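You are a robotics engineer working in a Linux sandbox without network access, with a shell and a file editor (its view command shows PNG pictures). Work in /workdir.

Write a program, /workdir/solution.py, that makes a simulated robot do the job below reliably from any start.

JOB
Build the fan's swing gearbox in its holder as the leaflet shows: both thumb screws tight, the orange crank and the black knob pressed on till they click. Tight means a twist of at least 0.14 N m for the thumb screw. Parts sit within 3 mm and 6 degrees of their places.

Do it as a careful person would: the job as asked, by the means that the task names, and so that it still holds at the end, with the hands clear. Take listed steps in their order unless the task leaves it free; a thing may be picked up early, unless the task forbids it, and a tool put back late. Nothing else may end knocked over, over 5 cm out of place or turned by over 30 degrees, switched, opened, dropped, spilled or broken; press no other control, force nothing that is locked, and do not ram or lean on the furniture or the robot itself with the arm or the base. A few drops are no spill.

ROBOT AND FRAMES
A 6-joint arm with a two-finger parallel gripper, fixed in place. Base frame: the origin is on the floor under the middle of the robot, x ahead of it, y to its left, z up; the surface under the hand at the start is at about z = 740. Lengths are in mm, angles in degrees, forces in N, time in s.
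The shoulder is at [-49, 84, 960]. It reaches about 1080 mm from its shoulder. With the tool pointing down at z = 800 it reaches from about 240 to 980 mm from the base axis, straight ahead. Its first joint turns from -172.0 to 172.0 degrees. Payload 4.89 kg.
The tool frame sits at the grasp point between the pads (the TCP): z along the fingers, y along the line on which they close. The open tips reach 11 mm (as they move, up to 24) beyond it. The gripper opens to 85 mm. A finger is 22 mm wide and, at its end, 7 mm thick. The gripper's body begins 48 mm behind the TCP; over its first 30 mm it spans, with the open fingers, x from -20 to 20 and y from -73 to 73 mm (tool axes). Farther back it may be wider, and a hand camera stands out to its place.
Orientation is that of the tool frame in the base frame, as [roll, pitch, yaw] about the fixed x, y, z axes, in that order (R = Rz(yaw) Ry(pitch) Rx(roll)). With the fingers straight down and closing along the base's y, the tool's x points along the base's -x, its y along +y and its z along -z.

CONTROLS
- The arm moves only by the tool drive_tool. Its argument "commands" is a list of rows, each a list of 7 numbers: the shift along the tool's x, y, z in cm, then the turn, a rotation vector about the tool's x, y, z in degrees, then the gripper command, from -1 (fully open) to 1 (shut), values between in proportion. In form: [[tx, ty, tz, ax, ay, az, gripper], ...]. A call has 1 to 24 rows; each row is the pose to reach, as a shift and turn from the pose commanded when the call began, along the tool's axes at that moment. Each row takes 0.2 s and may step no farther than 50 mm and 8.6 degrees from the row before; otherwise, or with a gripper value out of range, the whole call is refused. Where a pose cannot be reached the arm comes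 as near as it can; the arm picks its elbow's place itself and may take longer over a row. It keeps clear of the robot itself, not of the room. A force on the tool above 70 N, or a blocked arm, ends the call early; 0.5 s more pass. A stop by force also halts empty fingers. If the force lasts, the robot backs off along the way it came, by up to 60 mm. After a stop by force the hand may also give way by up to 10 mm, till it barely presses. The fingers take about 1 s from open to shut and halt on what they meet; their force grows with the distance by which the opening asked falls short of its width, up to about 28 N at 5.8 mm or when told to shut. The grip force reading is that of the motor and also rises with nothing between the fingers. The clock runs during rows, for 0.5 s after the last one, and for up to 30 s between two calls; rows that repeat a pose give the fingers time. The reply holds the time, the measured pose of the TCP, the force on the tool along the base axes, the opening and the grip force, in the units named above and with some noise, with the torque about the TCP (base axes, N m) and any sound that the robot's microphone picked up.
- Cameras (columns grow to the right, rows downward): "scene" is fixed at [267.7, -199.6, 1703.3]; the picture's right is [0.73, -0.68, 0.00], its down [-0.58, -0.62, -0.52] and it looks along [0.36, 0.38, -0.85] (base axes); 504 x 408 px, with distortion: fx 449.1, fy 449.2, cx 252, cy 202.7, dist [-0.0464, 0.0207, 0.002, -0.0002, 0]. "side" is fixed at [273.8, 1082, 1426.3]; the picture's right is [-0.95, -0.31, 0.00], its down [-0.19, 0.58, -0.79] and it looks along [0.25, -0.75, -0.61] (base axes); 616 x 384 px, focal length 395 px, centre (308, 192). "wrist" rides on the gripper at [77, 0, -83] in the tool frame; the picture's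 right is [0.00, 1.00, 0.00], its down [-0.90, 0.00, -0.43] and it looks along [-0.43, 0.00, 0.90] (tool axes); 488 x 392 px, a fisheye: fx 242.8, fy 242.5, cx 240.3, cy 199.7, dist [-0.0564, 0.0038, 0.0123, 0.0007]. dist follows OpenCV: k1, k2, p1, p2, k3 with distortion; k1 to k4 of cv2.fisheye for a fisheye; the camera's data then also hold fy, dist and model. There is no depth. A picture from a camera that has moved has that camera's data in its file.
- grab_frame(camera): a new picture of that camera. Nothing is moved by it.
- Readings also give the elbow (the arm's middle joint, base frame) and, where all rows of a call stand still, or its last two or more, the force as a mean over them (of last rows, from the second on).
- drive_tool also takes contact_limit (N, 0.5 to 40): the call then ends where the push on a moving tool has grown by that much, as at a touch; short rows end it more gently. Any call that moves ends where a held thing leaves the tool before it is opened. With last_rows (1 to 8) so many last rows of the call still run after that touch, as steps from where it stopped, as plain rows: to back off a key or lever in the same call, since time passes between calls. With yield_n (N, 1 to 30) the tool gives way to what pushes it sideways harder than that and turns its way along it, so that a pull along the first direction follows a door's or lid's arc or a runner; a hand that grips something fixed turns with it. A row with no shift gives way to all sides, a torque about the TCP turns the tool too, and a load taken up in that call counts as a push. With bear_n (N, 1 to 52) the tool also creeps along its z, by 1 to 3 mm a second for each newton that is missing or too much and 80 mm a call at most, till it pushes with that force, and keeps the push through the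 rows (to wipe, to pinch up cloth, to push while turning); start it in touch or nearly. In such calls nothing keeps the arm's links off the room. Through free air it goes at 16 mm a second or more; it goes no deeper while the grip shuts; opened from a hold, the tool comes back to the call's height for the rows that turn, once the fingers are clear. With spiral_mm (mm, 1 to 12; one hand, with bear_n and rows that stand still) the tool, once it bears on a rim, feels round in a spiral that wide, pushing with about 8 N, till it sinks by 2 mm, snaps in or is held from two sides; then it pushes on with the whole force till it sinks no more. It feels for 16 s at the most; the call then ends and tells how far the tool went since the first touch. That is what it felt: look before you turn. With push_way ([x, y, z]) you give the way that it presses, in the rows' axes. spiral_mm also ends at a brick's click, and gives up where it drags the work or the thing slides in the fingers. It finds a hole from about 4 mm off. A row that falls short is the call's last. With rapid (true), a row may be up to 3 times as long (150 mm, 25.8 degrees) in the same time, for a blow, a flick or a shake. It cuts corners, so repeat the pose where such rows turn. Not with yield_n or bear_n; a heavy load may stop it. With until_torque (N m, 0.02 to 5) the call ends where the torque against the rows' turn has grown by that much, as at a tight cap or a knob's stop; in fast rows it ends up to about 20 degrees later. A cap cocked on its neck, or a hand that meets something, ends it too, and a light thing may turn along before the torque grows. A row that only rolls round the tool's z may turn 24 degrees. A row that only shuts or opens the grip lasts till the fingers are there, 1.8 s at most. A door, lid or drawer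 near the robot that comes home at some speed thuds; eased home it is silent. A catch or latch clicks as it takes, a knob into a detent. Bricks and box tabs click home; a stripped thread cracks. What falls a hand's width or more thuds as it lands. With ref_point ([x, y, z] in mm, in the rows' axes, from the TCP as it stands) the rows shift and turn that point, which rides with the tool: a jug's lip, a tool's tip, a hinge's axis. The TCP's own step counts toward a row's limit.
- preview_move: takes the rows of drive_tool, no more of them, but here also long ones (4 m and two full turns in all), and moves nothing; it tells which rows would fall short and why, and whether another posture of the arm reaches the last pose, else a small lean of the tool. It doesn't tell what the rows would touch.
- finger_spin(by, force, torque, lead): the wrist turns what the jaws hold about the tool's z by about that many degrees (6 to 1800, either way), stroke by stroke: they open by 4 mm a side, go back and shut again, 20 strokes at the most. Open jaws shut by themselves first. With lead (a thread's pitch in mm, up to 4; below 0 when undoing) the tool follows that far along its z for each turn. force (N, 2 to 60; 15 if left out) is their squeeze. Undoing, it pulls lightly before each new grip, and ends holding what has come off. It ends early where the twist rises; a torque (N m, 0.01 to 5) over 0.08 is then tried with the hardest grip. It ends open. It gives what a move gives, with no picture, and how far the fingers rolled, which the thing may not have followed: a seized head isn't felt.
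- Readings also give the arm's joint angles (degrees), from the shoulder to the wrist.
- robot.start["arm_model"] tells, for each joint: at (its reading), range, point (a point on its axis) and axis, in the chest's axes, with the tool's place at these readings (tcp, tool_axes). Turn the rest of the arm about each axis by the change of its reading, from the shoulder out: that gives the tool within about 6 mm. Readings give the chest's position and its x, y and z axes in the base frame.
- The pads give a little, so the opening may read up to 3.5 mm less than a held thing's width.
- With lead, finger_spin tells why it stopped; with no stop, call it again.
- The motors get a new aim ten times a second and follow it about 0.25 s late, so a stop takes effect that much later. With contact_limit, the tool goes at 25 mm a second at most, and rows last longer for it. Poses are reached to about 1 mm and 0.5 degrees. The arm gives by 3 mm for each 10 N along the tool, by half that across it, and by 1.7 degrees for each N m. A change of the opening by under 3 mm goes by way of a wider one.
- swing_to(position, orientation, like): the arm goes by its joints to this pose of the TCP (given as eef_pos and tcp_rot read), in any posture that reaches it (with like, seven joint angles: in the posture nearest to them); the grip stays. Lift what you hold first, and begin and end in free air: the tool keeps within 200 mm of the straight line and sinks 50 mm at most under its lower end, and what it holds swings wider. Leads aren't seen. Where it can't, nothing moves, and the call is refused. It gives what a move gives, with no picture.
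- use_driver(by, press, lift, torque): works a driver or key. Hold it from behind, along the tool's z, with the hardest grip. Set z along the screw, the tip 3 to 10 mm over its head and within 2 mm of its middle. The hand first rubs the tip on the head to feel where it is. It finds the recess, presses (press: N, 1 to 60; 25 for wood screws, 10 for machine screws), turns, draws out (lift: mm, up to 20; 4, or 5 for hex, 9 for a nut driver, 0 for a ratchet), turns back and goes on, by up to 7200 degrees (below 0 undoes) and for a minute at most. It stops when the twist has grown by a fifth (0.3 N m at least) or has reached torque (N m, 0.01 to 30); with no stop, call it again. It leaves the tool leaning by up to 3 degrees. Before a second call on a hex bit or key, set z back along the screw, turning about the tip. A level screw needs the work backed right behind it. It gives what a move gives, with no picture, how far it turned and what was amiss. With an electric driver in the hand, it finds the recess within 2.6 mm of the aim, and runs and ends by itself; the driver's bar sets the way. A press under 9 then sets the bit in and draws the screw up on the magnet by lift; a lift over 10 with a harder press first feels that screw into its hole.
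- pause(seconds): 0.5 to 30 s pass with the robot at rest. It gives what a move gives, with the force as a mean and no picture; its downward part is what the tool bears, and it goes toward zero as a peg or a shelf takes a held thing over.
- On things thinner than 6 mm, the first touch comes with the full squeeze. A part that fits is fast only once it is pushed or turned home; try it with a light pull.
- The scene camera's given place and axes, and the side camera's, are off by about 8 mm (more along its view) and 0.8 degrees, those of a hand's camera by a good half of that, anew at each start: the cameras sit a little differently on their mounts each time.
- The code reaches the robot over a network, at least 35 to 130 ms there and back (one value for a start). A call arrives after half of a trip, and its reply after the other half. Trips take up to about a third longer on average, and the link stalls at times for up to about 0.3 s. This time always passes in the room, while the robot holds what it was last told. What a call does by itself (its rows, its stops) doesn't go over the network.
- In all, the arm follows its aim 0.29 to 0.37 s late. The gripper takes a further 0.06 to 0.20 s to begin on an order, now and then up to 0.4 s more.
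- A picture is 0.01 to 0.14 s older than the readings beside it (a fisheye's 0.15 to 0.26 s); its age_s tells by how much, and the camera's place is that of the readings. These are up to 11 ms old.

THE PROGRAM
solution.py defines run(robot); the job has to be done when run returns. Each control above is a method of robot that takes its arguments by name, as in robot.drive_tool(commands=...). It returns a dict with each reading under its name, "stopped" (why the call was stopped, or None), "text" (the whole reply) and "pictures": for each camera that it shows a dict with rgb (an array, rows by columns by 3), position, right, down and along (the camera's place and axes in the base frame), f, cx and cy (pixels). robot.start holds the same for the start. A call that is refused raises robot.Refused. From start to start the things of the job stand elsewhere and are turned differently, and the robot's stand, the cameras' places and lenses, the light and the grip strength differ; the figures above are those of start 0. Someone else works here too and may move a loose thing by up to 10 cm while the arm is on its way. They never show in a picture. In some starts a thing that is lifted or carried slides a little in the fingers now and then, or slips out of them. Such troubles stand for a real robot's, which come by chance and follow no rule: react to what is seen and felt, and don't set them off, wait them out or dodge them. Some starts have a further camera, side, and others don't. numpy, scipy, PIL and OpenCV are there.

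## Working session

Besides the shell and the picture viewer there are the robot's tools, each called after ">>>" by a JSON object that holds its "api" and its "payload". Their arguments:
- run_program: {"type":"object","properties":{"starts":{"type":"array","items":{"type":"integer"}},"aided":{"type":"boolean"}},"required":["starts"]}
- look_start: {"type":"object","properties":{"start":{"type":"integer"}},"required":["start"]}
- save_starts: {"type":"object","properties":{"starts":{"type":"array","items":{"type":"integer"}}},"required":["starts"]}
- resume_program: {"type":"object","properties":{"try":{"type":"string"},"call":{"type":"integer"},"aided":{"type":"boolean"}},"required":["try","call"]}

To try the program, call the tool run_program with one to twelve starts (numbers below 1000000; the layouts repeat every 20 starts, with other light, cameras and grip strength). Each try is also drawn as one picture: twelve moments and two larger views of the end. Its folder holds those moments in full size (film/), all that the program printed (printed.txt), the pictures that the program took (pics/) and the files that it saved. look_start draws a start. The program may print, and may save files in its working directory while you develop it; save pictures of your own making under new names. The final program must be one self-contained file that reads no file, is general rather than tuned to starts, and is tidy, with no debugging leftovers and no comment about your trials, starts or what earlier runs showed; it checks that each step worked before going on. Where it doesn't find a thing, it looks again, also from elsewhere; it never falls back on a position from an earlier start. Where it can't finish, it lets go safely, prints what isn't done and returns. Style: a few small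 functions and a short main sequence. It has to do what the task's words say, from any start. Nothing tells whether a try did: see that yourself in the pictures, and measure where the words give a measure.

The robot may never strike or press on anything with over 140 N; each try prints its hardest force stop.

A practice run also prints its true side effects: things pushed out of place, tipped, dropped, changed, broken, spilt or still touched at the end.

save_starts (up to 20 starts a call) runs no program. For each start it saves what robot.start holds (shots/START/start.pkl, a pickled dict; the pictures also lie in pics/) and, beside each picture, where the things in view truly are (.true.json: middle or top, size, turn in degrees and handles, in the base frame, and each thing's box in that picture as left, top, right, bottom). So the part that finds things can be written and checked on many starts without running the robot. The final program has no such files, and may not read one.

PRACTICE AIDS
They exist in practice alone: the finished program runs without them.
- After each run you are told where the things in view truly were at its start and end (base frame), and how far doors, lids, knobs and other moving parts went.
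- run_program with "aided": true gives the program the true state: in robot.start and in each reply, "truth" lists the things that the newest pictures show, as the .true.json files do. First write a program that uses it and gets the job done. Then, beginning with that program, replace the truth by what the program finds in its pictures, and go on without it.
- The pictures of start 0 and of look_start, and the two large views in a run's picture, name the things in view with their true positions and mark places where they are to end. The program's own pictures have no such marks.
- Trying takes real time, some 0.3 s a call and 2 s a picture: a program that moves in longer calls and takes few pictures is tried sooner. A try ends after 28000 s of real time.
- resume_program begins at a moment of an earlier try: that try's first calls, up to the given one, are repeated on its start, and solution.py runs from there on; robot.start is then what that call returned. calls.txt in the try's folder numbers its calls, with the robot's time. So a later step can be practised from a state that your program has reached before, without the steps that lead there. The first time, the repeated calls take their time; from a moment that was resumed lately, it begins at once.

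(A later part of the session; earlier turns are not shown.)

View /workdir/v/a.png

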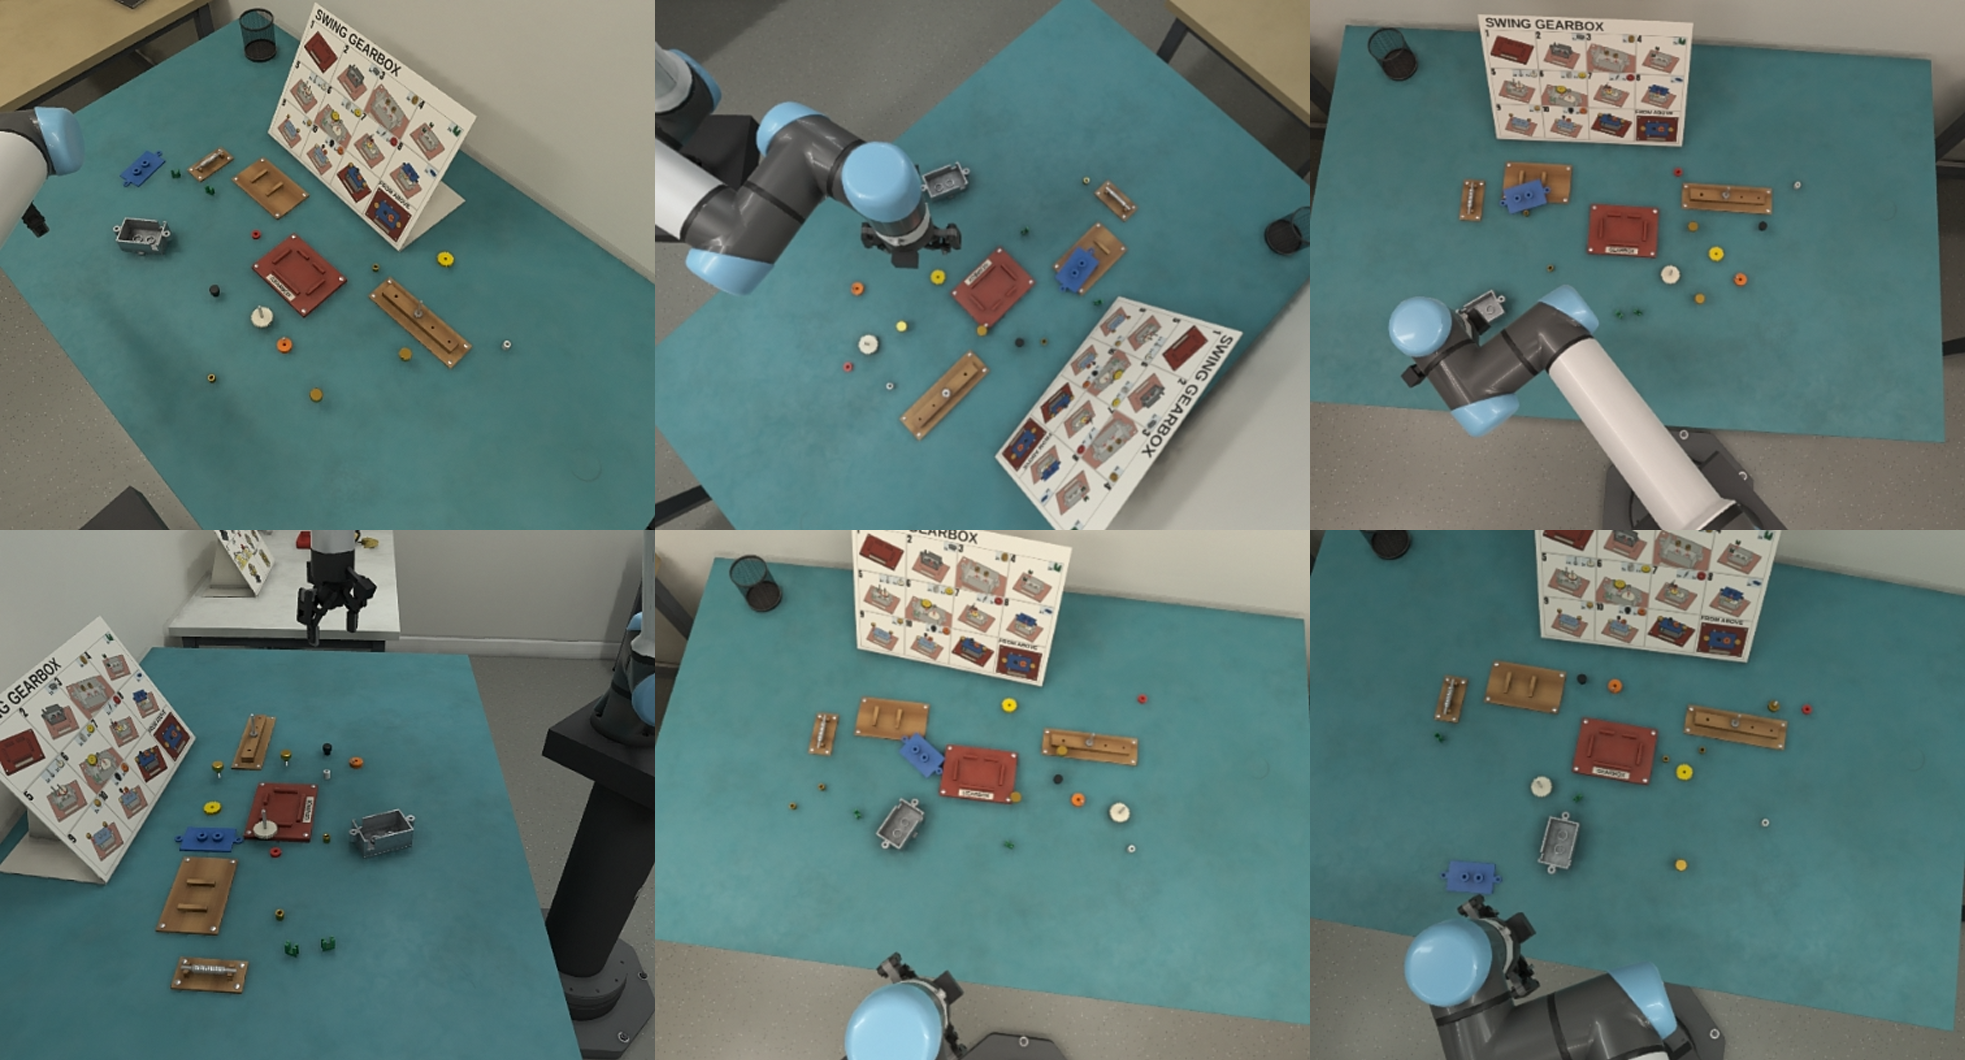

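View /workdir/v/b.png

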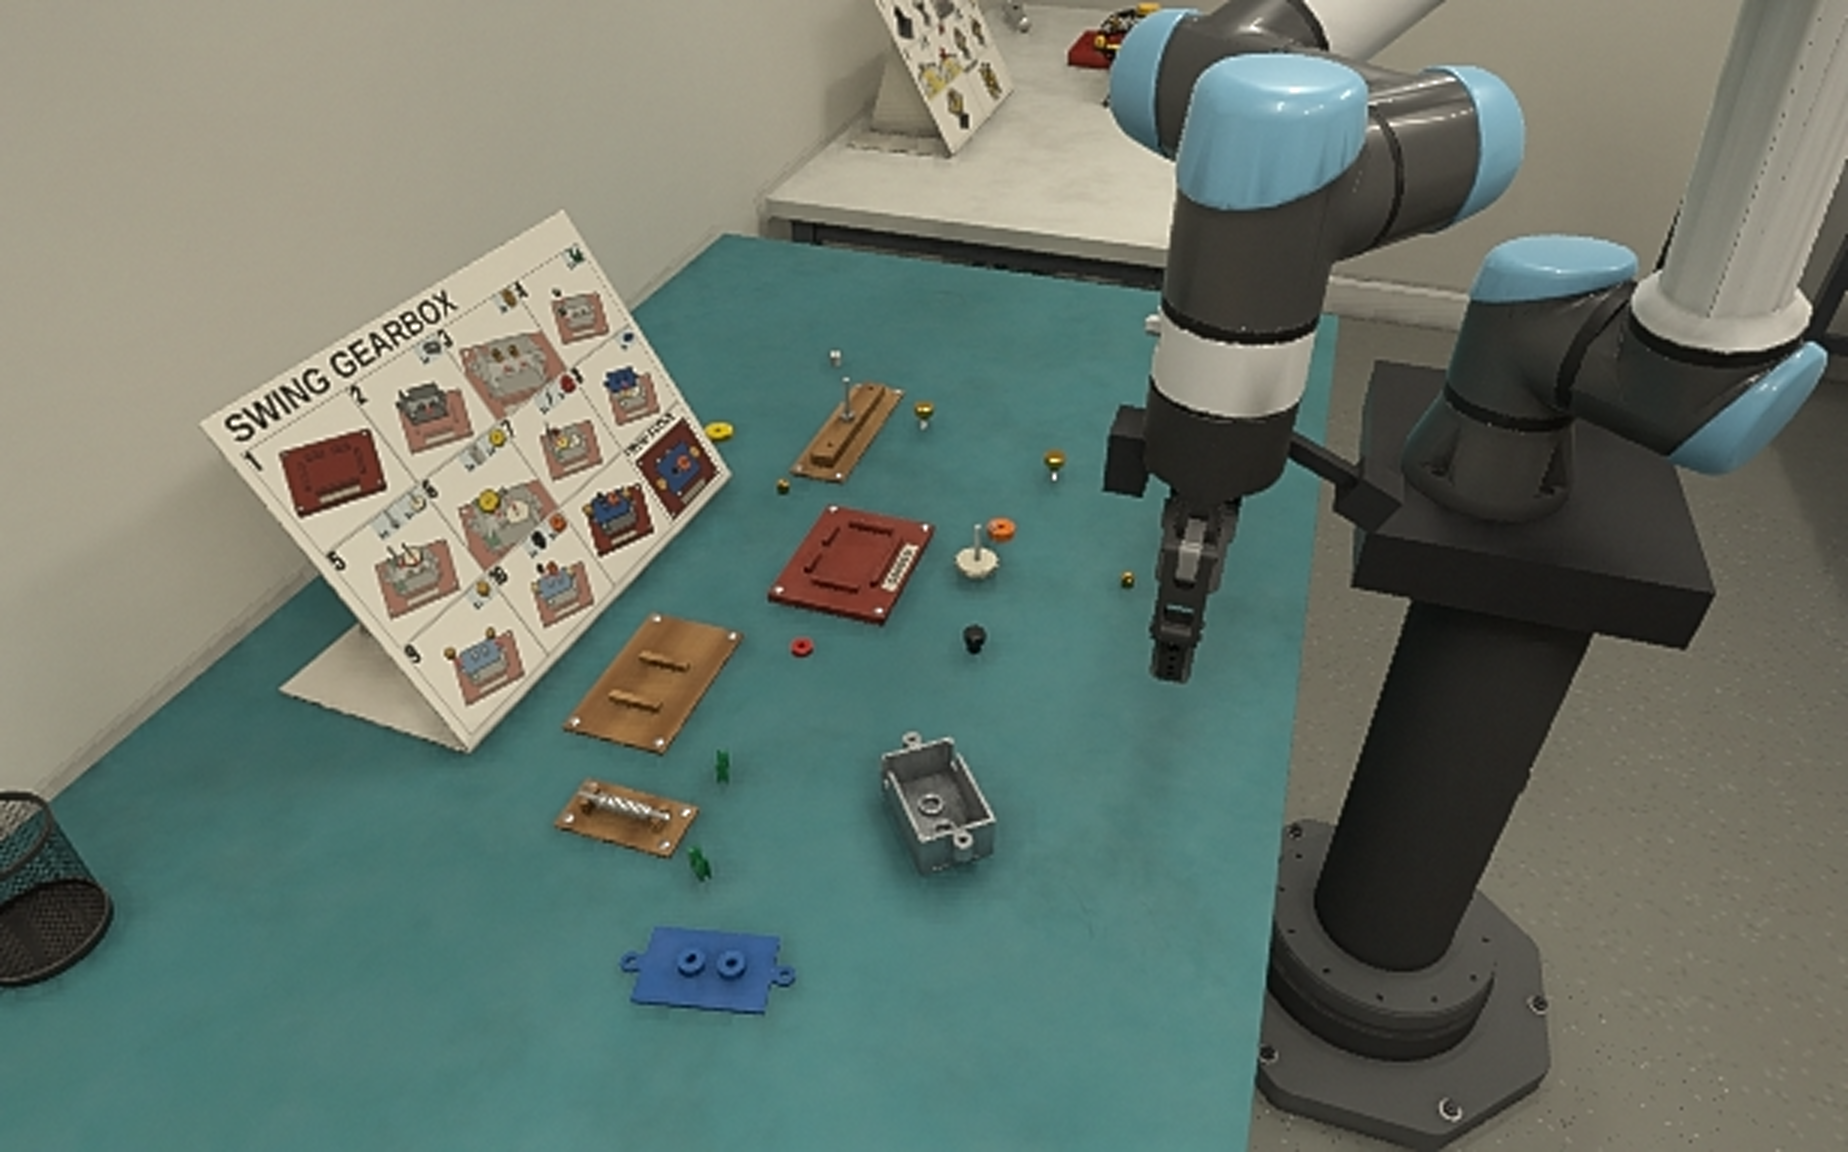

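```bash
cd /workdir; cat > tab.py <<'E'
import json,pickle,glob
from collections import defaultdict
def truth(s):
    T=[]
    for f in sorted(glob.glob(f'shots/{s}/pics/*.true.json')):
        for t in json.load(open(f))['things']:
            if not any(u['name']==t['name'] and u['centre']==t['centre'] for u in T): T.append(t)
    return T
if __name__=='__main__':
    by=defaultdict(list)
    for s in range(20):
        d=pickle.load(open(f'shots/{s}/start.pkl','rb'))
        T=truth(s)
        print(s,len(T),d['eef_pos'],d['tcp_rot'],d['chest position'],d['joint angles'],[(c,p['rgb'].shape[:2],p['f'],p.get('model')) for c,p in d['pictures'].items()])
        for t in T: by[t['name']].append((s,t))
    for n,l in by.items():
        print(n)
        for s,t in l: print('  ',s,t['centre'],t['size'],t['yaw'],t['tilt'],t['foot_top_z'],{k:v for k,v in t.items() if k not in('name','centre','size','yaw','tilt','foot_top_z','box')} or '')
E
python3 tab.py | sed 's/\.0\b//g'
```

```text
0 16 [294.7, 522.2, 980.3] [180, 0, -179.9] [-0.1, -0.1, 960.1] [52.2, 12.9, 0, 99.9, 112.8, 90, 52.2] [('scene', (408, 504), 449.1, 'radial'), ('wrist', (392, 488), 242.8, 'fisheye'), ('side', (384, 616), 394.8, None)]
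1 16 [233.2, 547.5, 1002.1] [180, 0, 180] [-0, 0.1, 960] [58.9, 12.1, 0, 97.5, 109.6, 90, 58.9] [('scene', (408, 504), 359.6, 'radial'), ('wrist', (392, 488), 242.8, 'fisheye'), ('side', (384, 616), 498.4, None)]
2 14 [-46, 560.7, 1042.1] [-180, 0, 180] [0.2, 0, 960.1] [87.1, 10, 0, 93.9, 104, 90, 87.1] [('scene', (408, 504), 516.3, 'radial'), ('wrist', (392, 488), 242.8, 'fisheye'), ('side', (384, 616), 473.4, None)]
3 16 [475.8, 423.3, 980.2] [180, 0, 180] [-0, -0, 959.9] [32.4, 15.7, 0, 96.3, 112, 90, 32.4] [('scene', (408, 504), 437.3, 'radial'), ('wrist', (392, 488), 242.8, 'fisheye'), ('side', (384, 616), 527.5, None)]
4 16 [122.5, 422, 1071.4] [-180, 0, 180] [-0.1, 0.1, 960.1] [63.3, -11.1, 0, 110.4, 99.3, 90, 63.3] [('scene', (408, 504), 424.5, 'radial'), ('wrist', (392, 488), 242.8, 'fisheye'), ('side', (384, 616), 527.5, None)]
5 16 [43.6, 441.4, 992.5] [180, 0, 180] [-0.1, -0, 959.8] [74.5, -5.6, 0, 117.9, 112.3, 90, 74.4] [('scene', (408, 504), 444.1, 'radial'), ('wrist', (392, 488), 242.8, 'fisheye'), ('side', (384, 616), 527.5, None)]
6 16 [348.8, 265.5, 1047.6] [-180, -0.1, -179.9] [0.1, 0, 960.2] [22.6, -15.7, 0, 117.4, 101.7, 90, 22.5] [('scene', (408, 504), 385.4, 'radial'), ('wrist', (392, 488), 242.8, 'fisheye'), ('side', (384, 616), 527.5, None)]
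7 16 [605.9, 195.6, 1050.8] [-180, 0, 180] [-0.1, 0.1, 960.2] [6.3, 11, 0, 91.3, 102.4, 90, 6.3] [('scene', (408, 504), 457.1, 'radial'), ('wrist', (392, 488), 242.8, 'fisheye'), ('side', (384, 616), 492.1, None)]
8 16 [258.3, 360.6, 1029.3] [180, 0.1, -179.9] [-0, -0, 959.9] [42.2, -12.1, 0, 117.5, 105.5, 90, 42.1] [('scene', (408, 504), 498.6, 'radial'), ('wrist', (392, 488), 242.8, 'fisheye'), ('side', (384, 616), 465.7, None)]
9 14 [311.5, 310.9, 1074.3] [180, 0, -180] [-0, -0.1, 960.2] [31.5, -15.2, 0, 113.1, 97.9, 90, 31.5] [('scene', (408, 504), 375.7, 'radial'), ('wrist', (392, 488), 242.8, 'fisheye'), ('side', (384, 616), 527.5, None)]
10 16 [0.7, 436.6, 1030.2] [-180, 0, -180] [0.2, -0.1, 960] [80, -7.7, 0, 113.8, 106.1, 90, 80] [('scene', (408, 504), 444.9, 'radial'), ('wrist', (392, 488), 242.8, 'fisheye'), ('side', (384, 616), 527.5, None)]
11 16 [560.7, -8.3, 1084.9] [180, 0, 180] [0, -0.1, 960] [-16.5, -0.7, 0, 99.2, 98.5, 90, -16.5] [('scene', (408, 504), 415.6, 'radial'), ('wrist', (392, 488), 242.8, 'fisheye'), ('side', (384, 616), 414.9, None)]
12 16 [410, 406.3, 1075.1] [-180, 0, 180] [0.2, 0, 960] [34.8, 4.4, 0, 95.4, 99.8, 90, 34.8] [('scene', (408, 504), 359.2, 'radial'), ('wrist', (392, 488), 242.8, 'fisheye'), ('side', (384, 616), 500.2, None)]
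13 16 [342.8, 441.2, 983.6] [180, 0, -179.9] [0, 0, 960.2] [42.5, 6.4, 0, 107.2, 113.6, 90, 42.4] [('scene', (408, 504), 419.3, 'radial'), ('wrist', (392, 488), 242.8, 'fisheye'), ('side', (384, 616), 527.5, None)]
14 15 [173.4, 560.7, 1042.9] [180, 0, -180] [0, -0, 960.1] [65, 10.2, 0, 93.6, 103.8, 90, 65] [('scene', (408, 504), 395.8, 'radial'), ('wrist', (392, 488), 242.8, 'fisheye'), ('side', (384, 616), 371.4, None)]
15 16 [557.8, 55.5, 1046] [180, 0, -180] [0, -0.1, 960] [-9.2, 0.4, 0, 103.9, 104.3, 90, -9.2] [('scene', (408, 504), 504.7, 'radial'), ('wrist', (392, 488), 242.8, 'fisheye'), ('side', (384, 616), 423.4, None)]
16 16 [198.2, 538.9, 1029.7] [180, 0, -180] [-0.1, -0.1, 960] [61.7, 8.6, 0, 97.5, 106, 90, 61.7] [('scene', (408, 504), 488.4, 'radial'), ('wrist', (392, 488), 242.8, 'fisheye'), ('side', (384, 616), 527.5, None)]
17 16 [389.8, 193.3, 1075.2] [-180, 0.1, -180] [-0, -0, 960] [9.9, -18, 0, 114.9, 97, 90, 9.8] [('scene', (408, 504), 414.9, 'radial'), ('wrist', (392, 488), 242.8, 'fisheye'), ('side', (384, 616), 449.1, None)]
18 16 [572.9, -58.6, 1084.3] [-180, 0, 180] [-0.2, 0.1, 960.1] [-21.6, 1.4, 0, 97.1, 98.6, 90, -21.6] [('scene', (408, 504), 470.6, 'radial'), ('wrist', (392, 488), 242.8, 'fisheye'), ('side', (384, 616), 366.3, None)]
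19 14 [288.1, 510.1, 1038.2] [-180, 0, -179.9] [-0.1, -0.1, 960] [52, 8.6, 0, 96.2, 104.8, 90, 52] [('scene', (408, 504), 316.8, 'radial'), ('wrist', (392, 488), 242.8, 'fisheye'), ('side', (384, 616), 405.1, None)]
gear case
   0 [441, 519, 759] [116, 62, 38] 129 0 [740, 778] 
   1 [24, 570, 759] [116, 62, 38] -66 0 [740, 778] 
   2 [-19, 670, 759] [116, 62, 38] -10 0 [740, 778] 
   3 [195, 564, 759] [116, 62, 38] -111 0 [740, 778] 
   4 [242, 718, 759] [116, 62, 38] -160 0 [740, 778] 
   5 [171, 556, 759] [116, 62, 38] 42 0 [740, 778] 
   6 [571, 423, 759] [116, 62, 38] 5 0 [740, 778] 
   7 [504, 543, 759] [116, 62, 38] 160 0 [740, 778] 
   8 [143, 591, 759] [116, 62, 38] 9 0 [740, 778] 
   9 [607, 737, 759] [116, 62, 38] 162 0 [740, 778] 
   10 [131, 715, 759] [116, 62, 38] -156 0 [740, 778] 
   11 [891, 611, 759] [116, 62, 38] 144 0 [740, 778] 
   12 [120, 638, 759] [116, 62, 38] -139 0 [740, 778] 
   13 [506, 402, 759] [116, 62, 38] -41 0 [740, 778] 
   14 [46, 897, 759] [116, 62, 38] 33 0 [740, 778] 
   15 [529, 522, 759] [116, 62, 38] 178 0 [740, 778] 
   16 [150, 708, 759] [116, 62, 38] -2 0 [740, 778] 
   17 [841, 220, 759] [116, 62, 38] -86 0 [740, 778] 
   18 [571, 613, 759] [116, 62, 38] 55 0 [740, 778] 
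   19 [694, 803, 759] [116, 62, 38] 159 0 [740, 778] 
brass bush
   0 [723, 156, 746] [12, 11, 12] -82 0 [740, 752] 
   0 [361, 199, 746] [12, 11, 12] -68 0 [740, 752] 
   1 [367, 787, 746] [12, 11, 12] -17 0 [740, 752] 
   1 [6, 887, 746] [12, 11, 12] -71 0 [740, 752] 
   3 [253, 633, 746] [12, 11, 12] -112 0 [740, 752] 
   3 [174, 791, 746] [12, 11, 12] 99 0 [740, 752] 
   4 [88, 893, 746] [12, 11, 12] 171 0 [740, 752] 
   4 [158, 891, 746] [12, 11, 12] 138 0 [740, 752] 
   5 [499, 547, 746] [12, 11, 12] -82 0 [740, 752] 
   5 [431, 573, 746] [12, 11, 12] -32 0 [740, 752] 
   6 [674, 353, 746] [12, 11, 12] 147 0 [740, 752] 
   6 [383, 376, 746] [12, 11, 12] -124 0 [740, 752] 
   7 [567, 147, 746] [12, 11, 12] 36 0 [740, 752] 
   7 [411, 249, 746] [12, 11, 12] -86 0 [740, 752] 
   8 [184, 687, 746] [12, 11, 12] 116 0 [740, 752] 
   8 [492, 513, 746] [12, 11, 12] -166 0 [740, 752] 
   10 [456, 542, 746] [12, 11, 12] 160 0 [740, 752] 
   10 [40, 902, 746] [12, 11, 12] -119 0 [740, 752] 
   11 [682, 348, 746] [12, 11, 12] -139 0 [740, 752] 
   11 [581, 504, 746] [12, 11, 12] 22 0 [740, 752] 
   12 [198, 746, 746] [12, 11, 12] -64 0 [740, 752] 
   12 [446, 818, 746] [12, 11, 12] 162 0 [740, 752] 
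   13 [454, 261, 746] [12, 11, 12] -109 0 [740, 752] 
   13 [841, 536, 746] [12, 11, 12] 50 0 [740, 752] 
   14 [212, 621, 746] [12, 11, 12] 75 0 [740, 752] 
   15 [542, 408, 746] [12, 11, 12] 43 0 [740, 752] 
   15 [502, 167, 746] [12, 11, 12] 145 0 [740, 752] 
   16 [25, 674, 746] [12, 11, 12] -139 0 [740, 752] 
   16 [284, 962, 746] [12, 11, 12] 149 0 [740, 752] 
   17 [880, 379, 746] [12, 11, 12] -39 0 [740, 752] 
   17 [666, 669, 746] [12, 11, 12] 98 0 [740, 752] 
   18 [629, 288, 746] [12, 11, 12] 95 0 [740, 752] 
   18 [879, 288, 746] [12, 11, 12] -114 0 [740, 752] 
   19 [651, 201, 746] [12, 11, 12] 176 0 [740, 752] 
worm saddle
   0 [611, 528, 750] [17, 8, 20] -69 0 [740, 760] 
   0 [587, 616, 750] [17, 8, 20] -35 0 [740, 760] 
   1 [282, 903, 750] [17, 8, 20] 105 0 [740, 760] 
   1 [128, 747, 750] [17, 8, 20] -56 0 [740, 760] 
   2 [229, 451, 750] [17, 8, 20] 111 0 [740, 760] 
   2 [197, 474, 750] [17, 8, 20] 94 0 [740, 760] 
   3 [113, 815, 750] [17, 8, 20] 25 0 [740, 760] 
   3 [88, 772, 750] [17, 8, 20] -114 0 [740, 760] 
   4 [387, 559, 750] [17, 8, 20] 115 0 [740, 760] 
   4 [184, 797, 750] [17, 8, 20] -100 0 [740, 760] 
   5 [249, 608, 750] [17, 8, 20] 4 0 [740, 760] 
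   5 [95, 863, 750] [17, 8, 20] 96 0 [740, 760] 
   6 [388, 304, 750] [17, 8, 20] -150 0 [740, 760] 
   6 [497, 586, 750] [17, 8, 20] 72 0 [740, 760] 
   7 [586, 421, 750] [17, 8, 20] 108 0 [740, 760] 
   7 [659, 744, 750] [17, 8, 20] 16 0 [740, 760] 
   8 [128, 727, 750] [17, 8, 20] -57 0 [740, 760] 
   8 [356, 865, 750] [17, 8, 20] 106 0 [740, 760] 
   9 [571, 515, 750] [17, 8, 20] 169 0 [740, 760] 
   9 [896, 662, 750] [17, 8, 20] -144 0 [740, 760] 
   10 [134, 873, 750] [17, 8, 20] -95 0 [740, 760] 
   10 [23, 862, 750] [17, 8, 20] -156 0 [740, 760] 
   11 [638, 85, 750] [17, 8, 20] -83 0 [740, 760] 
   11 [499, 306, 750] [17, 8, 20] 169 0 [740, 760] 
   12 [67, 984, 750] [17, 8, 20] 126 0 [740, 760] 
   12 [362, 932, 750] [17, 8, 20] 32 0 [740, 760] 
   13 [507, 690, 750] [17, 8, 20] 79 0 [740, 760] 
   13 [461, 513, 750] [17, 8, 20] -110 0 [740, 760] 
   14 [384, 699, 750] [17, 8, 20] -26 0 [740, 760] 
   14 [296, 449, 750] [17, 8, 20] 131 0 [740, 760] 
   15 [388, 519, 750] [17, 8, 20] -60 0 [740, 760] 
   15 [439, 620, 750] [17, 8, 20] -167 0 [740, 760] 
   16 [259, 565, 750] [17, 8, 20] 159 0 [740, 760] 
   16 [36, 774, 750] [17, 8, 20] -147 0 [740, 760] 
   17 [428, 471, 750] [17, 8, 20] -144 0 [740, 760] 
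   17 [654, 486, 750] [17, 8, 20] -38 0 [740, 760] 
   18 [564, 288, 750] [17, 8, 20] 30 0 [740, 760] 
   18 [791, 558, 750] [17, 8, 20] -149 0 [740, 760] 
   19 [458, 730, 750] [17, 8, 20] -89 0 [740, 760] 
   19 [640, 475, 750] [17, 8, 20] -134 0 [740, 760] 
large gear
   0 [498, 225, 767] [37, 37, 55] 86 0 [740, 795] 
   1 [380, 421, 767] [37, 37, 55] 64 0 [740, 795] 
   2 [336, 465, 767] [37, 37, 55] -138 0 [740, 795] 
   3 [323, 707, 777] [37, 37, 55] 56 0 [750, 805] 
   4 [604, 472, 767] [37, 37, 55] 95 0 [740, 795] 
   5 [204, 664, 767] [37, 37, 55] -122 0 [740, 795] 
   6 [774, 238, 767] [37, 37, 55] 86 0 [740, 795] 
   7 [556, -48, 767] [37, 37, 55] -116 0 [740, 795] 
   8 [506, 343, 767] [37, 37, 55] -87 0 [740, 795] 
   9 [662, 71, 767] [37, 37, 55] 31 0 [740, 795] 
   10 [314, 483, 767] [37, 37, 55] 137 0 [740, 795] 
   11 [706, 254, 777] [37, 37, 55] -29 0 [750, 805] 
   12 [309, 620, 767] [37, 37, 55] 111 0 [740, 795] 
   13 [553, 43, 767] [37, 37, 55] 89 0 [740, 795] 
   14 [243, 341, 767] [37, 37, 55] -115 0 [740, 795] 
   15 [662, 321, 777] [37, 37, 55] 32 0 [750, 805] 
   16 [173, 511, 767] [37, 37, 55] -154 0 [740, 795] 
   17 [682, -92, 767] [37, 37, 55] 164 0 [740, 795] 
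   18 [822, 325, 767] [37, 37, 55] 111 0 [740, 795] 
   19 [565, 521, 767] [37, 37, 55] -126 0 [740, 795] 
clutch spindle
   0 [700, 30, 780] [14, 14, 62] -90 0 [749, 811] 
   1 [474, 587, 780] [14, 14, 62] -45 0 [749, 811] 
   2 [545, 516, 780] [14, 14, 62] -45 0 [749, 811] 
   3 [580, 551, 780] [14, 14, 62] -45 0 [749, 811] 
   4 [651, 622, 780] [14, 14, 62] -45 0 [749, 811] 
   5 [580, 551, 780] [14, 14, 62] -45 0 [749, 811] 
   6 [700, 30, 780] [14, 14, 62] -90 0 [749, 811] 
   7 [700, 80, 780] [14, 14, 62] -90 0 [749, 811] 
   8 [580, 481, 780] [14, 14, 62] -45 0 [749, 811] 
   9 [800, 130, 780] [14, 14, 62] -90 0 [749, 811] 
   10 [545, 587, 780] [14, 14, 62] -45 0 [749, 811] 
   11 [800, -20, 780] [14, 14, 62] -90 0 [749, 811] 
   12 [580, 622, 780] [14, 14, 62] -45 0 [749, 811] 
   13 [750, 80, 780] [14, 14, 62] -90 0 [749, 811] 
   14 [580, 481, 780] [14, 14, 62] -45 0 [749, 811] 
   15 [750, 130, 780] [14, 14, 62] -90 0 [749, 811] 
   16 [545, 516, 780] [14, 14, 62] -45 0 [749, 811] 
   17 [800, -20, 780] [14, 14, 62] -90 0 [749, 811] 
   18 [850, 30, 780] [14, 14, 62] -90 0 [749, 811] 
   19 [750, 130, 780] [14, 14, 62] -90 0 [749, 811] 
worm wheel
   0 [834, 76, 743] [29, 29, 7] 34 0 [740, 747] 
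   1 [233, 560, 743] [29, 29, 7] -66 0 [740, 747] 
   2 [443, 435, 743] [29, 29, 7] -160 0 [740, 747] 
   3 [450, 734, 743] [29, 29, 7] -19 0 [740, 747] 
   4 [578, 797, 743] [29, 29, 7] 52 0 [740, 747] 
   5 [446, 532, 743] [29, 29, 7] 52 0 [740, 747] 
   6 [446, 175, 743] [29, 29, 7] -25 0 [740, 747] 
   7 [725, 395, 743] [29, 29, 7] -95 0 [740, 747] 
   8 [277, 295, 743] [29, 29, 7] 32 0 [740, 747] 
   9 [821, 301, 743] [29, 29, 7] -166 0 [740, 747] 
   10 [179, 609, 743] [29, 29, 7] 119 0 [740, 747] 
   11 [706, -170, 743] [29, 29, 7] -150 0 [740, 747] 
   12 [342, 482, 743] [29, 29, 7] 97 0 [740, 747] 
   13 [648, -53, 743] [29, 29, 7] 66 0 [740, 747] 
   14 [614, 311, 743] [29, 29, 7] -84 0 [740, 747] 
   15 [473, 445, 743] [29, 29, 7] -107 0 [740, 747] 
   16 [337, 398, 743] [29, 29, 7] 175 0 [740, 747] 
   17 [549, 236, 743] [29, 29, 7] -74 0 [740, 747] 
   18 [752, 59, 743] [29, 29, 7] 168 0 [740, 747] 
   19 [538, 274, 743] [29, 29, 7] -121 0 [740, 747] 
clutch collar
   0 [610, 377, 743] [18, 17, 7] -71 0 [740, 747] 
   1 [426, 380, 743] [18, 17, 7] 64 0 [740, 747] 
   2 [507, 630, 743] [18, 17, 7] 173 0 [740, 747] 
   3 [284, 716, 743] [18, 17, 7] -144 0 [740, 747] 
   4 [817, 632, 743] [18, 17, 7] 12 0 [740, 747] 
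   5 [722, 496, 743] [18, 17, 7] -97 0 [740, 747] 
   6 [512, -92, 743] [18, 17, 7] 94 0 [740, 747] 
   7 [624, 438, 743] [18, 17, 7] 22 0 [740, 747] 
   8 [242, 642, 743] [18, 17, 7] 54 0 [740, 747] 
   9 [732, 188, 743] [18, 17, 7] -117 0 [740, 747] 
   10 [560, 666, 743] [18, 17, 7] 123 0 [740, 747] 
   11 [798, 115, 743] [18, 17, 7] 140 0 [740, 747] 
   12 [406, 590, 743] [18, 17, 7] 19 0 [740, 747] 
   13 [742, 365, 743] [18, 17, 7] 84 0 [740, 747] 
   14 [428, 423, 743] [18, 17, 7] -42 0 [740, 747] 
   15 [619, 148, 743] [18, 17, 7] -15 0 [740, 747] 
   16 [430, 680, 743] [18, 17, 7] -37 0 [740, 747] 
   17 [477, -10, 743] [18, 17, 7] 26 0 [740, 747] 
   18 [758, 128, 743] [18, 17, 7] -131 0 [740, 747] 
   19 [799, 337, 743] [18, 17, 7] -175 0 [740, 747] 
gear sleeve
   0 [772, -116, 747] [12, 11, 15] 51 0 [740, 755] 
   1 [462, 471, 747] [12, 11, 15] -55 0 [740, 755] 
   2 [686, 430, 747] [12, 11, 15] 122 0 [740, 755] 
   3 [389, 516, 747] [12, 11, 15] -23 0 [740, 755] 
   4 [574, 402, 747] [12, 11, 15] 85 0 [740, 755] 
   5 [512, 364, 747] [12, 11, 15] -91 0 [740, 755] 
   6 [581, -10, 747] [12, 11, 15] 26 0 [740, 755] 
   7 [408, 155, 747] [12, 11, 15] 7 0 [740, 755] 
   8 [298, 511, 747] [12, 11, 15] -67 0 [740, 755] 
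   9 [863, 119, 747] [12, 11, 15] 100 0 [740, 755] 
   10 [448, 491, 747] [12, 11, 15] -122 0 [740, 755] 
   11 [798, 294, 747] [12, 11, 15] 112 0 [740, 755] 
   12 [646, 501, 747] [12, 11, 15] 51 0 [740, 755] 
   13 [606, -75, 747] [12, 11, 15] 176 0 [740, 755] 
   14 [629, 551, 747] [12, 11, 15] -94 0 [740, 755] 
   15 [604, 205, 747] [12, 11, 15] -9 0 [740, 755] 
   16 [261, 478, 747] [12, 11, 15] -54 0 [740, 755] 
   17 [734, 90, 747] [12, 11, 15] 177 0 [740, 755] 
   18 [622, -95, 747] [12, 11, 15] -73 0 [740, 755] 
worm shaft
   0 [660, 591, 756] [10, 74, 10] -90 15 [750, 762] 
   1 [49, 955, 756] [10, 74, 10] -45 15 [750, 762] 
   2 [120, 884, 756] [10, 74, 10] -45 15 [750, 762] 
   3 [155, 920, 756] [10, 74, 10] -45 15 [750, 762] 
   4 [226, 990, 756] [10, 74, 10] -45 15 [750, 762] 
   5 [155, 920, 756] [10, 74, 10] -45 15 [750, 762] 
   6 [660, 591, 756] [10, 74, 10] -90 15 [750, 762] 
   7 [660, 641, 756] [10, 74, 10] -90 15 [750, 762] 
   8 [155, 849, 756] [10, 74, 10] -45 15 [750, 762] 
   9 [760, 691, 756] [10, 74, 10] -90 15 [750, 762] 
   10 [120, 955, 756] [10, 74, 10] -45 15 [750, 762] 
   11 [760, 541, 756] [10, 74, 10] -90 15 [750, 762] 
   12 [155, 990, 756] [10, 74, 10] -45 15 [750, 762] 
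   13 [710, 641, 756] [10, 74, 10] -90 15 [750, 762] 
   14 [155, 849, 756] [10, 74, 10] -45 15 [750, 762] 
   15 [710, 691, 756] [10, 74, 10] -90 15 [750, 762] 
   16 [120, 884, 756] [10, 74, 10] -45 15 [750, 762] 
   17 [760, 541, 756] [10, 74, 10] -90 15 [750, 762] 
   18 [810, 591, 756] [10, 74, 10] -90 15 [750, 762] 
   19 [710, 691, 756] [10, 74, 10] -90 15 [750, 762] 
gearbox cover
   0 [547, 687, 746] [116, 56, 12] -168 0 [740, 752] 
   1 [213, 859, 756] [116, 56, 12] 143 8 [741, 770] 
   2 [212, 809, 755] [116, 56, 12] 154 13 [739, 772] 
   3 [385, 781, 746] [116, 56, 12] -134 0 [740, 752] 
   4 [362, 819, 752] [116, 56, 12] 99 11 [740, 763] 
   5 [1, 599, 746] [116, 56, 12] -40 0 [740, 752] 
   6 [828, 599, 746] [116, 56, 12] -91 0 [740, 752] 
   7 [724, 274, 746] [116, 56, 12] -2 0 [740, 752] 
   8 [407, 662, 752] [116, 56, 12] 93 6 [739, 764] 
   9 [534, 327, 746] [116, 56, 12] -107 0 [740, 752] 
   10 [388, 758, 752] [116, 56, 12] 43 6 [740, 764] 
   11 [673, 654, 746] [116, 56, 12] 166 0 [740, 752] 
   12 [-32, 722, 746] [116, 56, 12] -19 0 [740, 752] 
   13 [636, 493, 746] [116, 56, 12] -102 0 [740, 752] 
   14 [196, 440, 746] [116, 56, 12] 48 0 [740, 752] 
   15 [663, 464, 752] [116, 56, 12] 109 6 [739, 765] 
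   16 [44, 957, 746] [116, 56, 12] -114 0 [740, 752] 
   17 [657, 379, 746] [116, 56, 12] 162 0 [740, 752] 
   18 [673, 474, 746] [116, 56, 12] -5 0 [740, 752] 
   19 [768, 496, 754] [116, 56, 12] 88 8 [740, 768] 
thumb screw
   0 [466, 47, 755] [22, 22, 31] 175 0 [740, 771] 
   0 [625, -7, 755] [22, 22, 31] -27 0 [740, 771] 
   1 [348, 656, 755] [22, 22, 31] 104 0 [740, 771] 
   1 [342, 491, 755] [22, 22, 31] -23 0 [740, 771] 
   2 [345, 384, 755] [22, 22, 31] 171 0 [740, 771] 
   2 [441, 511, 755] [22, 22, 31] -53 0 [740, 771] 
   3 [473, 549, 755] [22, 22, 31] -171 0 [740, 771] 
   3 [527, 671, 755] [22, 22, 31] 168 0 [740, 771] 
   4 [455, 624, 755] [22, 22, 31] 23 0 [740, 771] 
   4 [591, 642, 760] [22, 22, 31] -145 0 [745, 776] 
   5 [671, 538, 755] [22, 22, 31] 59 180 [740, 771] 
   5 [333, 391, 755] [22, 22, 31] 87 0 [740, 771] 
   6 [786, 182, 755] [22, 22, 31] 81 0 [740, 771] 
   6 [586, 101, 755] [22, 22, 31] -108 0 [740, 771] 
   7 [516, 205, 755] [22, 22, 31] 3 0 [740, 771] 
   7 [484, 156, 755] [22, 22, 31] 134 0 [740, 771] 
   8 [570, 531, 760] [22, 22, 31] 120 0 [745, 776] 
   8 [504, 442, 755] [22, 22, 31] 22 0 [740, 771] 
   9 [676, 202, 755] [22, 22, 31] -132 0 [740, 771] 
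   9 [879, 154, 755] [22, 22, 31] 8 0 [740, 771] 
   10 [688, 548, 755] [22, 22, 31] 98 0 [740, 771] 
   10 [430, 459, 755] [22, 22, 31] -53 0 [740, 771] 
   11 [893, -78, 755] [22, 22, 31] -17 0 [740, 771] 
   11 [608, 15, 755] [22, 22, 31] -45 0 [740, 771] 
   12 [501, 468, 755] [22, 22, 31] -60 0 [740, 771] 
   12 [354, 398, 755] [22, 22, 31] 66 0 [740, 771] 
   13 [826, 252, 755] [22, 22, 31] -103 0 [740, 771] 
   13 [834, 131, 755] [22, 22, 31] -109 0 [740, 771] 
   14 [452, 701, 755] [22, 22, 31] 52 0 [740, 771] 
   14 [619, 471, 760] [22, 22, 31] -35 0 [745, 776] 
   15 [754, 34, 760] [22, 22, 31] -42 0 [745, 776] 
   15 [824, 226, 755] [22, 22, 31] -17 0 [740, 771] 
   16 [450, 644, 755] [22, 22, 31] -43 0 [740, 771] 
   16 [461, 500, 755] [22, 22, 31] -157 0 [740, 771] 
   17 [855, 125, 755] [22, 22, 31] 44 0 [740, 771] 
   17 [868, -93, 755] [22, 22, 31] 73 0 [740, 771] 
   18 [662, 238, 755] [22, 22, 31] 132 0 [740, 771] 
   18 [655, 17, 755] [22, 22, 31] -21 0 [740, 771] 
   19 [737, 301, 755] [22, 22, 31] -49 0 [740, 771] 
   19 [560, 215, 755] [22, 22, 31] -158 180 [740, 771] 
pull knob
   0 [470, 329, 751] [19, 19, 21] -22 0 [740, 761] 
   1 [370, 735, 751] [19, 19, 21] -70 0 [740, 761] 
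   2 [560, 412, 751] [19, 19, 21] -20 0 [740, 761] 
   3 [450, 462, 751] [19, 19, 21] 87 0 [740, 761] 
   4 [551, 603, 751] [19, 19, 21] -150 0 [740, 761] 
   5 [390, 800, 751] [19, 19, 21] 108 0 [740, 761] 
   6 [515, 335, 751] [19, 19, 21] 62 0 [740, 761] 
   7 [524, 408, 751] [19, 19, 21] 130 0 [740, 761] 
   8 [446, 750, 751] [19, 19, 21] -50 0 [740, 761] 
   9 [607, 59, 751] [19, 19, 21] 174 0 [740, 761] 
   10 [436, 701, 751] [19, 19, 21] 56 0 [740, 761] 
   11 [621, 234, 751] [19, 19, 21] 155 0 [740, 761] 
   12 [276, 790, 751] [19, 19, 21] -125 0 [740, 761] 
   13 [784, 351, 751] [19, 19, 21] -93 0 [740, 761] 
   14 [588, 609, 751] [19, 19, 21] 18 0 [740, 761] 
   15 [606, 107, 751] [19, 19, 21] 151 0 [740, 761] 
   16 [317, 765, 751] [19, 19, 21] -112 0 [740, 761] 
   17 [545, 90, 751] [19, 19, 21] 60 0 [740, 761] 
   18 [627, 126, 751] [19, 19, 21] 78 0 [740, 761] 
   19 [475, 3, 751] [19, 19, 21] 70 0 [740, 761] 
swing crank
   0 [492, 158, 749] [26, 25, 17] 53 0 [740, 757] 
   1 [262, 388, 749] [26, 25, 17] -89 0 [740, 757] 
   2 [443, 359, 749] [26, 25, 17] 120 0 [740, 757] 
   3 [383, 445, 749] [26, 25, 17] 97 0 [740, 757] 
   4 [557, 545, 749] [26, 25, 17] -81 0 [740, 757] 
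   5 [436, 753, 749] [26, 25, 17] -146 0 [740, 757] 
   6 [423, 97, 749] [26, 25, 17] -53 0 [740, 757] 
   7 [608, 82, 749] [26, 25, 17] 31 0 [740, 757] 
   8 [423, 406, 749] [26, 25, 17] 110 0 [740, 757] 
   9 [500, 111, 749] [26, 25, 17] 18 0 [740, 757] 
   10 [223, 477, 749] [26, 25, 17] -31 0 [740, 757] 
   11 [504, 58, 749] [26, 25, 17] -81 0 [740, 757] 
   12 [395, 860, 749] [26, 25, 17] 43 0 [740, 757] 
   13 [660, 175, 749] [26, 25, 17] -151 0 [740, 757] 
   14 [522, 310, 749] [26, 25, 17] 120 0 [740, 757] 
   15 [737, -10, 749] [26, 25, 17] 92 0 [740, 757] 
   16 [578, 378, 749] [26, 25, 17] -58 0 [740, 757] 
   17 [640, 174, 749] [26, 25, 17] -58 0 [740, 757] 
   18 [689, 361, 749] [26, 25, 17] -37 0 [740, 757] 
   19 [479, 385, 749] [26, 25, 17] -120 0 [740, 757] 
```

```bash
cd /workdir; cat > base0.py <<'E'
import numpy as np, cv2, pickle, time
from scipy.spatial.transform import Rotation as Rot

def unit(v):
    v=np.asarray(v,float); return v/np.linalg.norm(v)
def rays(pic,uv):
    uv=np.asarray(uv,float).reshape(-1,1,2)
    K=np.array([[pic['f'],0,pic['cx']],[0,pic.get('fy',pic['f']),pic['cy']],[0,0,1]])
    if pic.get('model')=='fisheye': n=cv2.fisheye.undistortPoints(uv,K,np.array(pic['dist'],float))
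    else: n=cv2.undistortPoints(uv,K,np.array(pic.get('dist',[0]*5),float))
    n=n.reshape(-1,2)
    d=n[:,:1]*np.array(pic['right'])+n[:,1:]*np.array(pic['down'])+np.array(pic['along'])
    return d/np.linalg.norm(d,axis=1,keepdims=True)
def on_plane(pic,uv,z):
    d=rays(pic,uv); p=np.array(pic['position'])
    return p+d*((z-p[2])/d[:,2:])
def project(pic,P):
    P=np.asarray(P,float)
    c=(P-np.array(pic['position']))@np.array([pic['right'],pic['down'],pic['along']]).T
    k=pic.get('dist',[0]*5)
    if pic.get('model')=='fisheye':
        r=np.hypot(c[...,0],c[...,1])+1e-9; t=np.arctan2(r,c[...,2]); t2=t*t
        s=t*(1+t2*(k[0]+t2*(k[1]+t2*(k[2]+t2*k[3]))))/r
        x,y=c[...,0]*s,c[...,1]*s
    else:
        a,b=c[...,0]/c[...,2],c[...,1]/c[...,2]; r2=a*a+b*b; s=1+r2*(k[0]+r2*(k[1]+r2*k[4]))
        x=a*s+2*k[2]*a*b+k[3]*(r2+2*a*a); y=b*s+k[2]*(r2+2*b*b)+2*k[3]*a*b
    return np.stack([pic['f']*x+pic['cx'],pic.get('fy',pic['f'])*y+pic['cy']],-1)
def down(yaw,pitch=0):
    "fingers down; yaw 0: camera on the -x side, looking toward +x. pitch>0 tips fingers forward"
    return Rot.from_euler('z',yaw,degrees=True).as_matrix()@Rot.from_euler('y',-pitch,degrees=True).as_matrix()@np.diag([-1.,1,-1])
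class Arm:
    def __init__(s,robot):
        s.r=robot; s.last=robot.start; s.g=-1.; s.sync(); s.n=0
    def meas(s):
        return np.array(s.last['eef_pos'],float),Rot.from_euler('xyz',s.last['tcp_rot'],degrees=True).as_matrix()
    def sync(s): s.p,s.R=s.meas()
    def move(s,p=None,R=None,g=None,step=45,hold=0,**kw):
        p=s.p if p is None else np.array(p,float); R=s.R if R is None else R
        if g is not None: s.g=g
        while True:
            d=s.R.T@(p-s.p); w=Rot.from_matrix(s.R.T@R).as_rotvec(degrees=True)
            n=max(1,int(np.ceil(max(np.linalg.norm(d)/step,np.linalg.norm(w)/8.3))))
            m=min(n,24-hold)
            rows=[[*(d*k/n/10),*(w*k/n),s.g] for k in range(1,m+1)]
            if m==n: rows+=[rows[-1]]*hold
            s.last=s.r.drive_tool(commands=[[float(x) for x in r] for r in rows],**kw)
            if s.last['stopped']:
                print('stopped',s.last['stopped']); s.sync(); return s.last
            s.p=s.p+s.R@d*m/n; s.R=s.R@Rot.from_rotvec(w*m/n,degrees=True).as_matrix()
            if m==n: return s.last
    def snap(s,name,cam='wrist'):
        r=s.r.grab_frame(camera=cam); pic=dict(r['pictures'][cam]); 
        pic['meta']={k:v for k,v in r.items() if k!='pictures'}; pic['last']={k:v for k,v in s.last.items() if k!='pictures'}
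        pickle.dump(pic,open(name+'.pkl','wb')); cv2.imwrite(name+'.png',pic['rgb'][...,::-1]); return pic
E
python3 -c "
from base0 import *
d=pickle.load(open('shots/0/start.pkl','rb'))['pictures']
print(on_plane(d['scene'],[(207,103),(308,193)],740))
print(on_plane(d['scene'],[(230,212),(208,144),(324,248),(162,126)],748))
def tri(a,b):
    A=np.zeros((3,3));B=np.zeros(3)
    for c,uv in (('scene',a),('side',b)):
        r=rays(d[c],[uv])[0];M=np.eye(3)-np.outer(r,r);A+=M;B+=M@d[c]['position']
    return np.linalg.solve(A,B)
print(tri((242,3),(67,142)),tri((366,88),(187,70)))
"
```

```text
[[806.84892298 568.53666715 740.        ]
 [793.64074113 153.35843495 740.        ]]
[[608.42765624 243.60652036 748.        ]
 [706.68399202 444.02797266 748.        ]
 [704.64573478  19.50339706 748.        ]
 [654.41447235 581.45235835 748.        ]]
[ 956.55571998  569.26178832 1007.7662253 ] [ 936.91385535  152.94965016 1016.23487817]
```

```bash
cd /workdir; cat base0.py > solution.py; cat >> solution.py <<'E'
def run(robot):
    a=Arm(robot)
    R=down(0,15)
    up=unit([145,0,272]); n=np.array([-up[2],0,up[0]])
    a.move([600,500,1050],R)
    for i,sl in enumerate([225,138,50]):
        ys=[510,410,310,210]
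        for j in (range(4) if i%2==0 else range(3,-1,-1)):
            c=np.array([800,ys[j],740])+up*sl+n*165
            p=c-R@np.array([77,0,-83]); p[2]=max(p[2],805)
            a.move(p,R,hold=2)
            pic=a.snap(f'leaf{i*4+j+1}')
    print(a.last['text']); print(pic['meta'])
    print(a.last.keys(), a.last['pictures'].keys())
    a.move([600,250,950],down(0),hold=2); a.snap('over')
E
```

```text
(no output)
```

>>> {"api": "run_program", "payload": {"starts": [0], "aided": true}}

```text
start 0: the program ran to its end; ended at 29 s after 27 calls; force stops 0; side effects: none; picture: runs/002_start0/film.png
truly, at the start (base frame, mm): gear case middle [441.0, 519.0, 759.0], turned 129.0 degrees; brass bush middle [723.0, 156.0, 746.0], turned -82.0 degrees; brass bush middle [361.0, 199.0, 746.0], turned -68.0 degrees; worm saddle middle [611.0, 528.0, 750.0], turned -69.0 degrees; worm saddle middle [587.0, 616.0, 750.0], turned -35.0 degrees; large gear middle [498.0, 225.0, 767.0], turned 86.0 degrees; clutch spindle middle [700.0, 30.0, 780.0], turned -90.0 degrees; worm wheel middle [834.0, 76.0, 743.0], turned 34.0 degrees; clutch collar middle [610.0, 377.0, 743.0], turned -71.0 degrees; gear sleeve middle [772.0, -116.0, 747.0], turned 51.0 degrees; worm shaft middle [660.0, 591.0, 756.0], turned -90.0 degrees; gearbox cover middle [547.0, 687.0, 746.0], turned -168.0 degrees; thumb screw middle [466.0, 47.0, 755.0], turned 175.0 degrees; thumb screw middle [625.0, -7.0, 755.0], turned -27.0 degrees; pull knob middle [470.0, 329.0, 751.0], turned -22.0 degrees; swing crank middle [492.0, 158.0, 749.0], turned 53.0 degrees
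truly, at the end (base frame, mm): gear case middle [441.0, 519.0, 759.0], turned 129.0 degrees; brass bush middle [723.0, 156.0, 746.0], turned -82.0 degrees; brass bush middle [361.0, 199.0, 746.0], turned -68.0 degrees; worm saddle middle [611.0, 528.0, 750.0], turned -69.0 degrees; worm saddle middle [587.0, 616.0, 750.0], turned -35.0 degrees; large gear middle [498.0, 225.0, 767.0], turned 86.0 degrees; clutch spindle middle [700.0, 30.0, 780.0], turned -90.0 degrees; worm wheel middle [834.0, 76.0, 743.0], turned 34.0 degrees; clutch collar middle [610.0, 377.0, 743.0], turned -71.0 degrees; gear sleeve middle [772.0, -116.0, 747.0], turned 51.0 degrees; worm shaft middle [660.0, 591.0, 756.0], turned -90.0 degrees; gearbox cover middle [547.0, 687.0, 746.0], turned -168.0 degrees; thumb screw middle [466.0, 47.0, 755.0], turned 175.0 degrees; thumb screw middle [625.0, -7.0, 755.0], turned -27.0 degrees; pull knob middle [470.0, 329.0, 751.0], turned -22.0 degrees; swing crank middle [492.0, 158.0, 749.0], turned 53.0 degrees
case', 'centre': [441.0, 519.0, 759.0], 'size': [116.0, 62.0, 38.0], 'yaw': 129.0, 'tilt': 0, 'foot_top_z': [740.0, 778.0]}, {'name': 'brass bush', 'centre': [723.0, 156.0, 746.0], 'size': [12.0, 11.0, 12.0], 'yaw': -82.0, 'tilt': 0, 'foot_top_z': [740.0, 752.0]}, {'name': 'brass bush', 'centre': [361.0, 199.0, 746.0], 'size': [12.0, 11.0, 12.0], 'yaw': -68.0, 'tilt': 0, 'foot_top_z': [740.0, 752.0]}, {'name': 'worm saddle', 'centre': [611.0, 528.0, 750.0], 'size': [17.0, 8.0, 20.0], 'yaw': -69.0, 'tilt': 0, 'foot_top_z': [740.0, 760.0]}, {'name': 'worm saddle', 'centre': [587.0, 616.0, 750.0], 'size': [17.0, 8.0, 20.0], 'yaw': -35.0, 'tilt': 0, 'foot_top_z': [740.0, 760.0]}, {'name': 'large gear', 'centre': [498.0, 225.0, 767.0], 'size': [37.0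, 37.0, 55.0], 'yaw': 86.0, 'tilt': 0, 'foot_top_z': [740.0, 795.0]}, {'name': 'clutch spindle', 'centre': [700.0, 30.0, 780.0], 'size': [14.0, 14.0, 62.0], 'yaw': -90.0, 'tilt': 0, 'foot_top_z': [749.0, 811.0]}, {'name': 'worm wheel', 'centre': [834.0, 76.0, 743.0], 'size': [29.0, 29.0, 7.0], 'yaw': 34.0, 'tilt': 0, 'foot_top_z': [740.0, 747.0]}, {'name': 'clutch collar', 'centre': [610.0, 377.0, 743.0], 'size': [18.0, 17.0, 7.0], 'yaw': -71.0, 'tilt': 0, 'foot_top_z': [740.0, 747.0]}, {'name': 'gear sleeve', 'centre': [772.0, -116.0, 747.0], 'size': [12.0, 11.0, 15.0], 'yaw': 51.0, 'tilt': 0, 'foot_top_z': [740.0, 755.0]}, {'name': 'worm shaft', 'centre': [660.0, 591.0, 756.0], 'size': [10.0, 74.0, 10.0], 'yaw': -90.0, 'tilt': 15, 'foot_top_z': [750.0, 762.0]}, {'name': 'gearbox cover', 'centre': [547.0, 687.0, 746.0], 'size': [116.0, 56.0, 12.0], 'yaw': -168.0, 'tilt': 0, 'foot_top_z': [740.0, 752.0]}, {'name': 'thumb screw', 'centre': [466.0, 47.0, 755.0], 'size': [22.0, 22.0, 31.0], 'yaw': 175.0, 'tilt': 0, 'foot_top_z': [740.0, 771.0]}, {'name': 'thumb screw', 'centre': [625.0, -7.0, 755.0], 'size': [22.0, 22.0, 31.0], 'yaw': -27.0, 'tilt': 0, 'foot_top_z': [740.0, 771.0]}, {'name': 'pull knob', 'centre': [470.0, 329.0, 751.0], 'size': [19.0, 19.0, 21.0], 'yaw': -22.0, 'tilt': 0, 'foot_top_z': [740.0, 761.0]}, {'name': 'swing crank', 'centre': [492.0, 158.0, 749.0], 'size': [26.0, 25.0, 17.0], 'yaw': 53.0, 'tilt': 0, 'foot_top_z': [740.0, 757.0]}]}
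dict_keys(['stopped', 'text', 'time_s', 'eef_pos', 'tcp_rot', 'ft_force', 'mean force', 'ft_torque', 'finger_gap', 'grip_force', 'joint angles', 'elbow', "joints allow a turn about the tool's z of", 'chest position', 'chest axes', 'truth', 'pictures']) dict_keys([])
```

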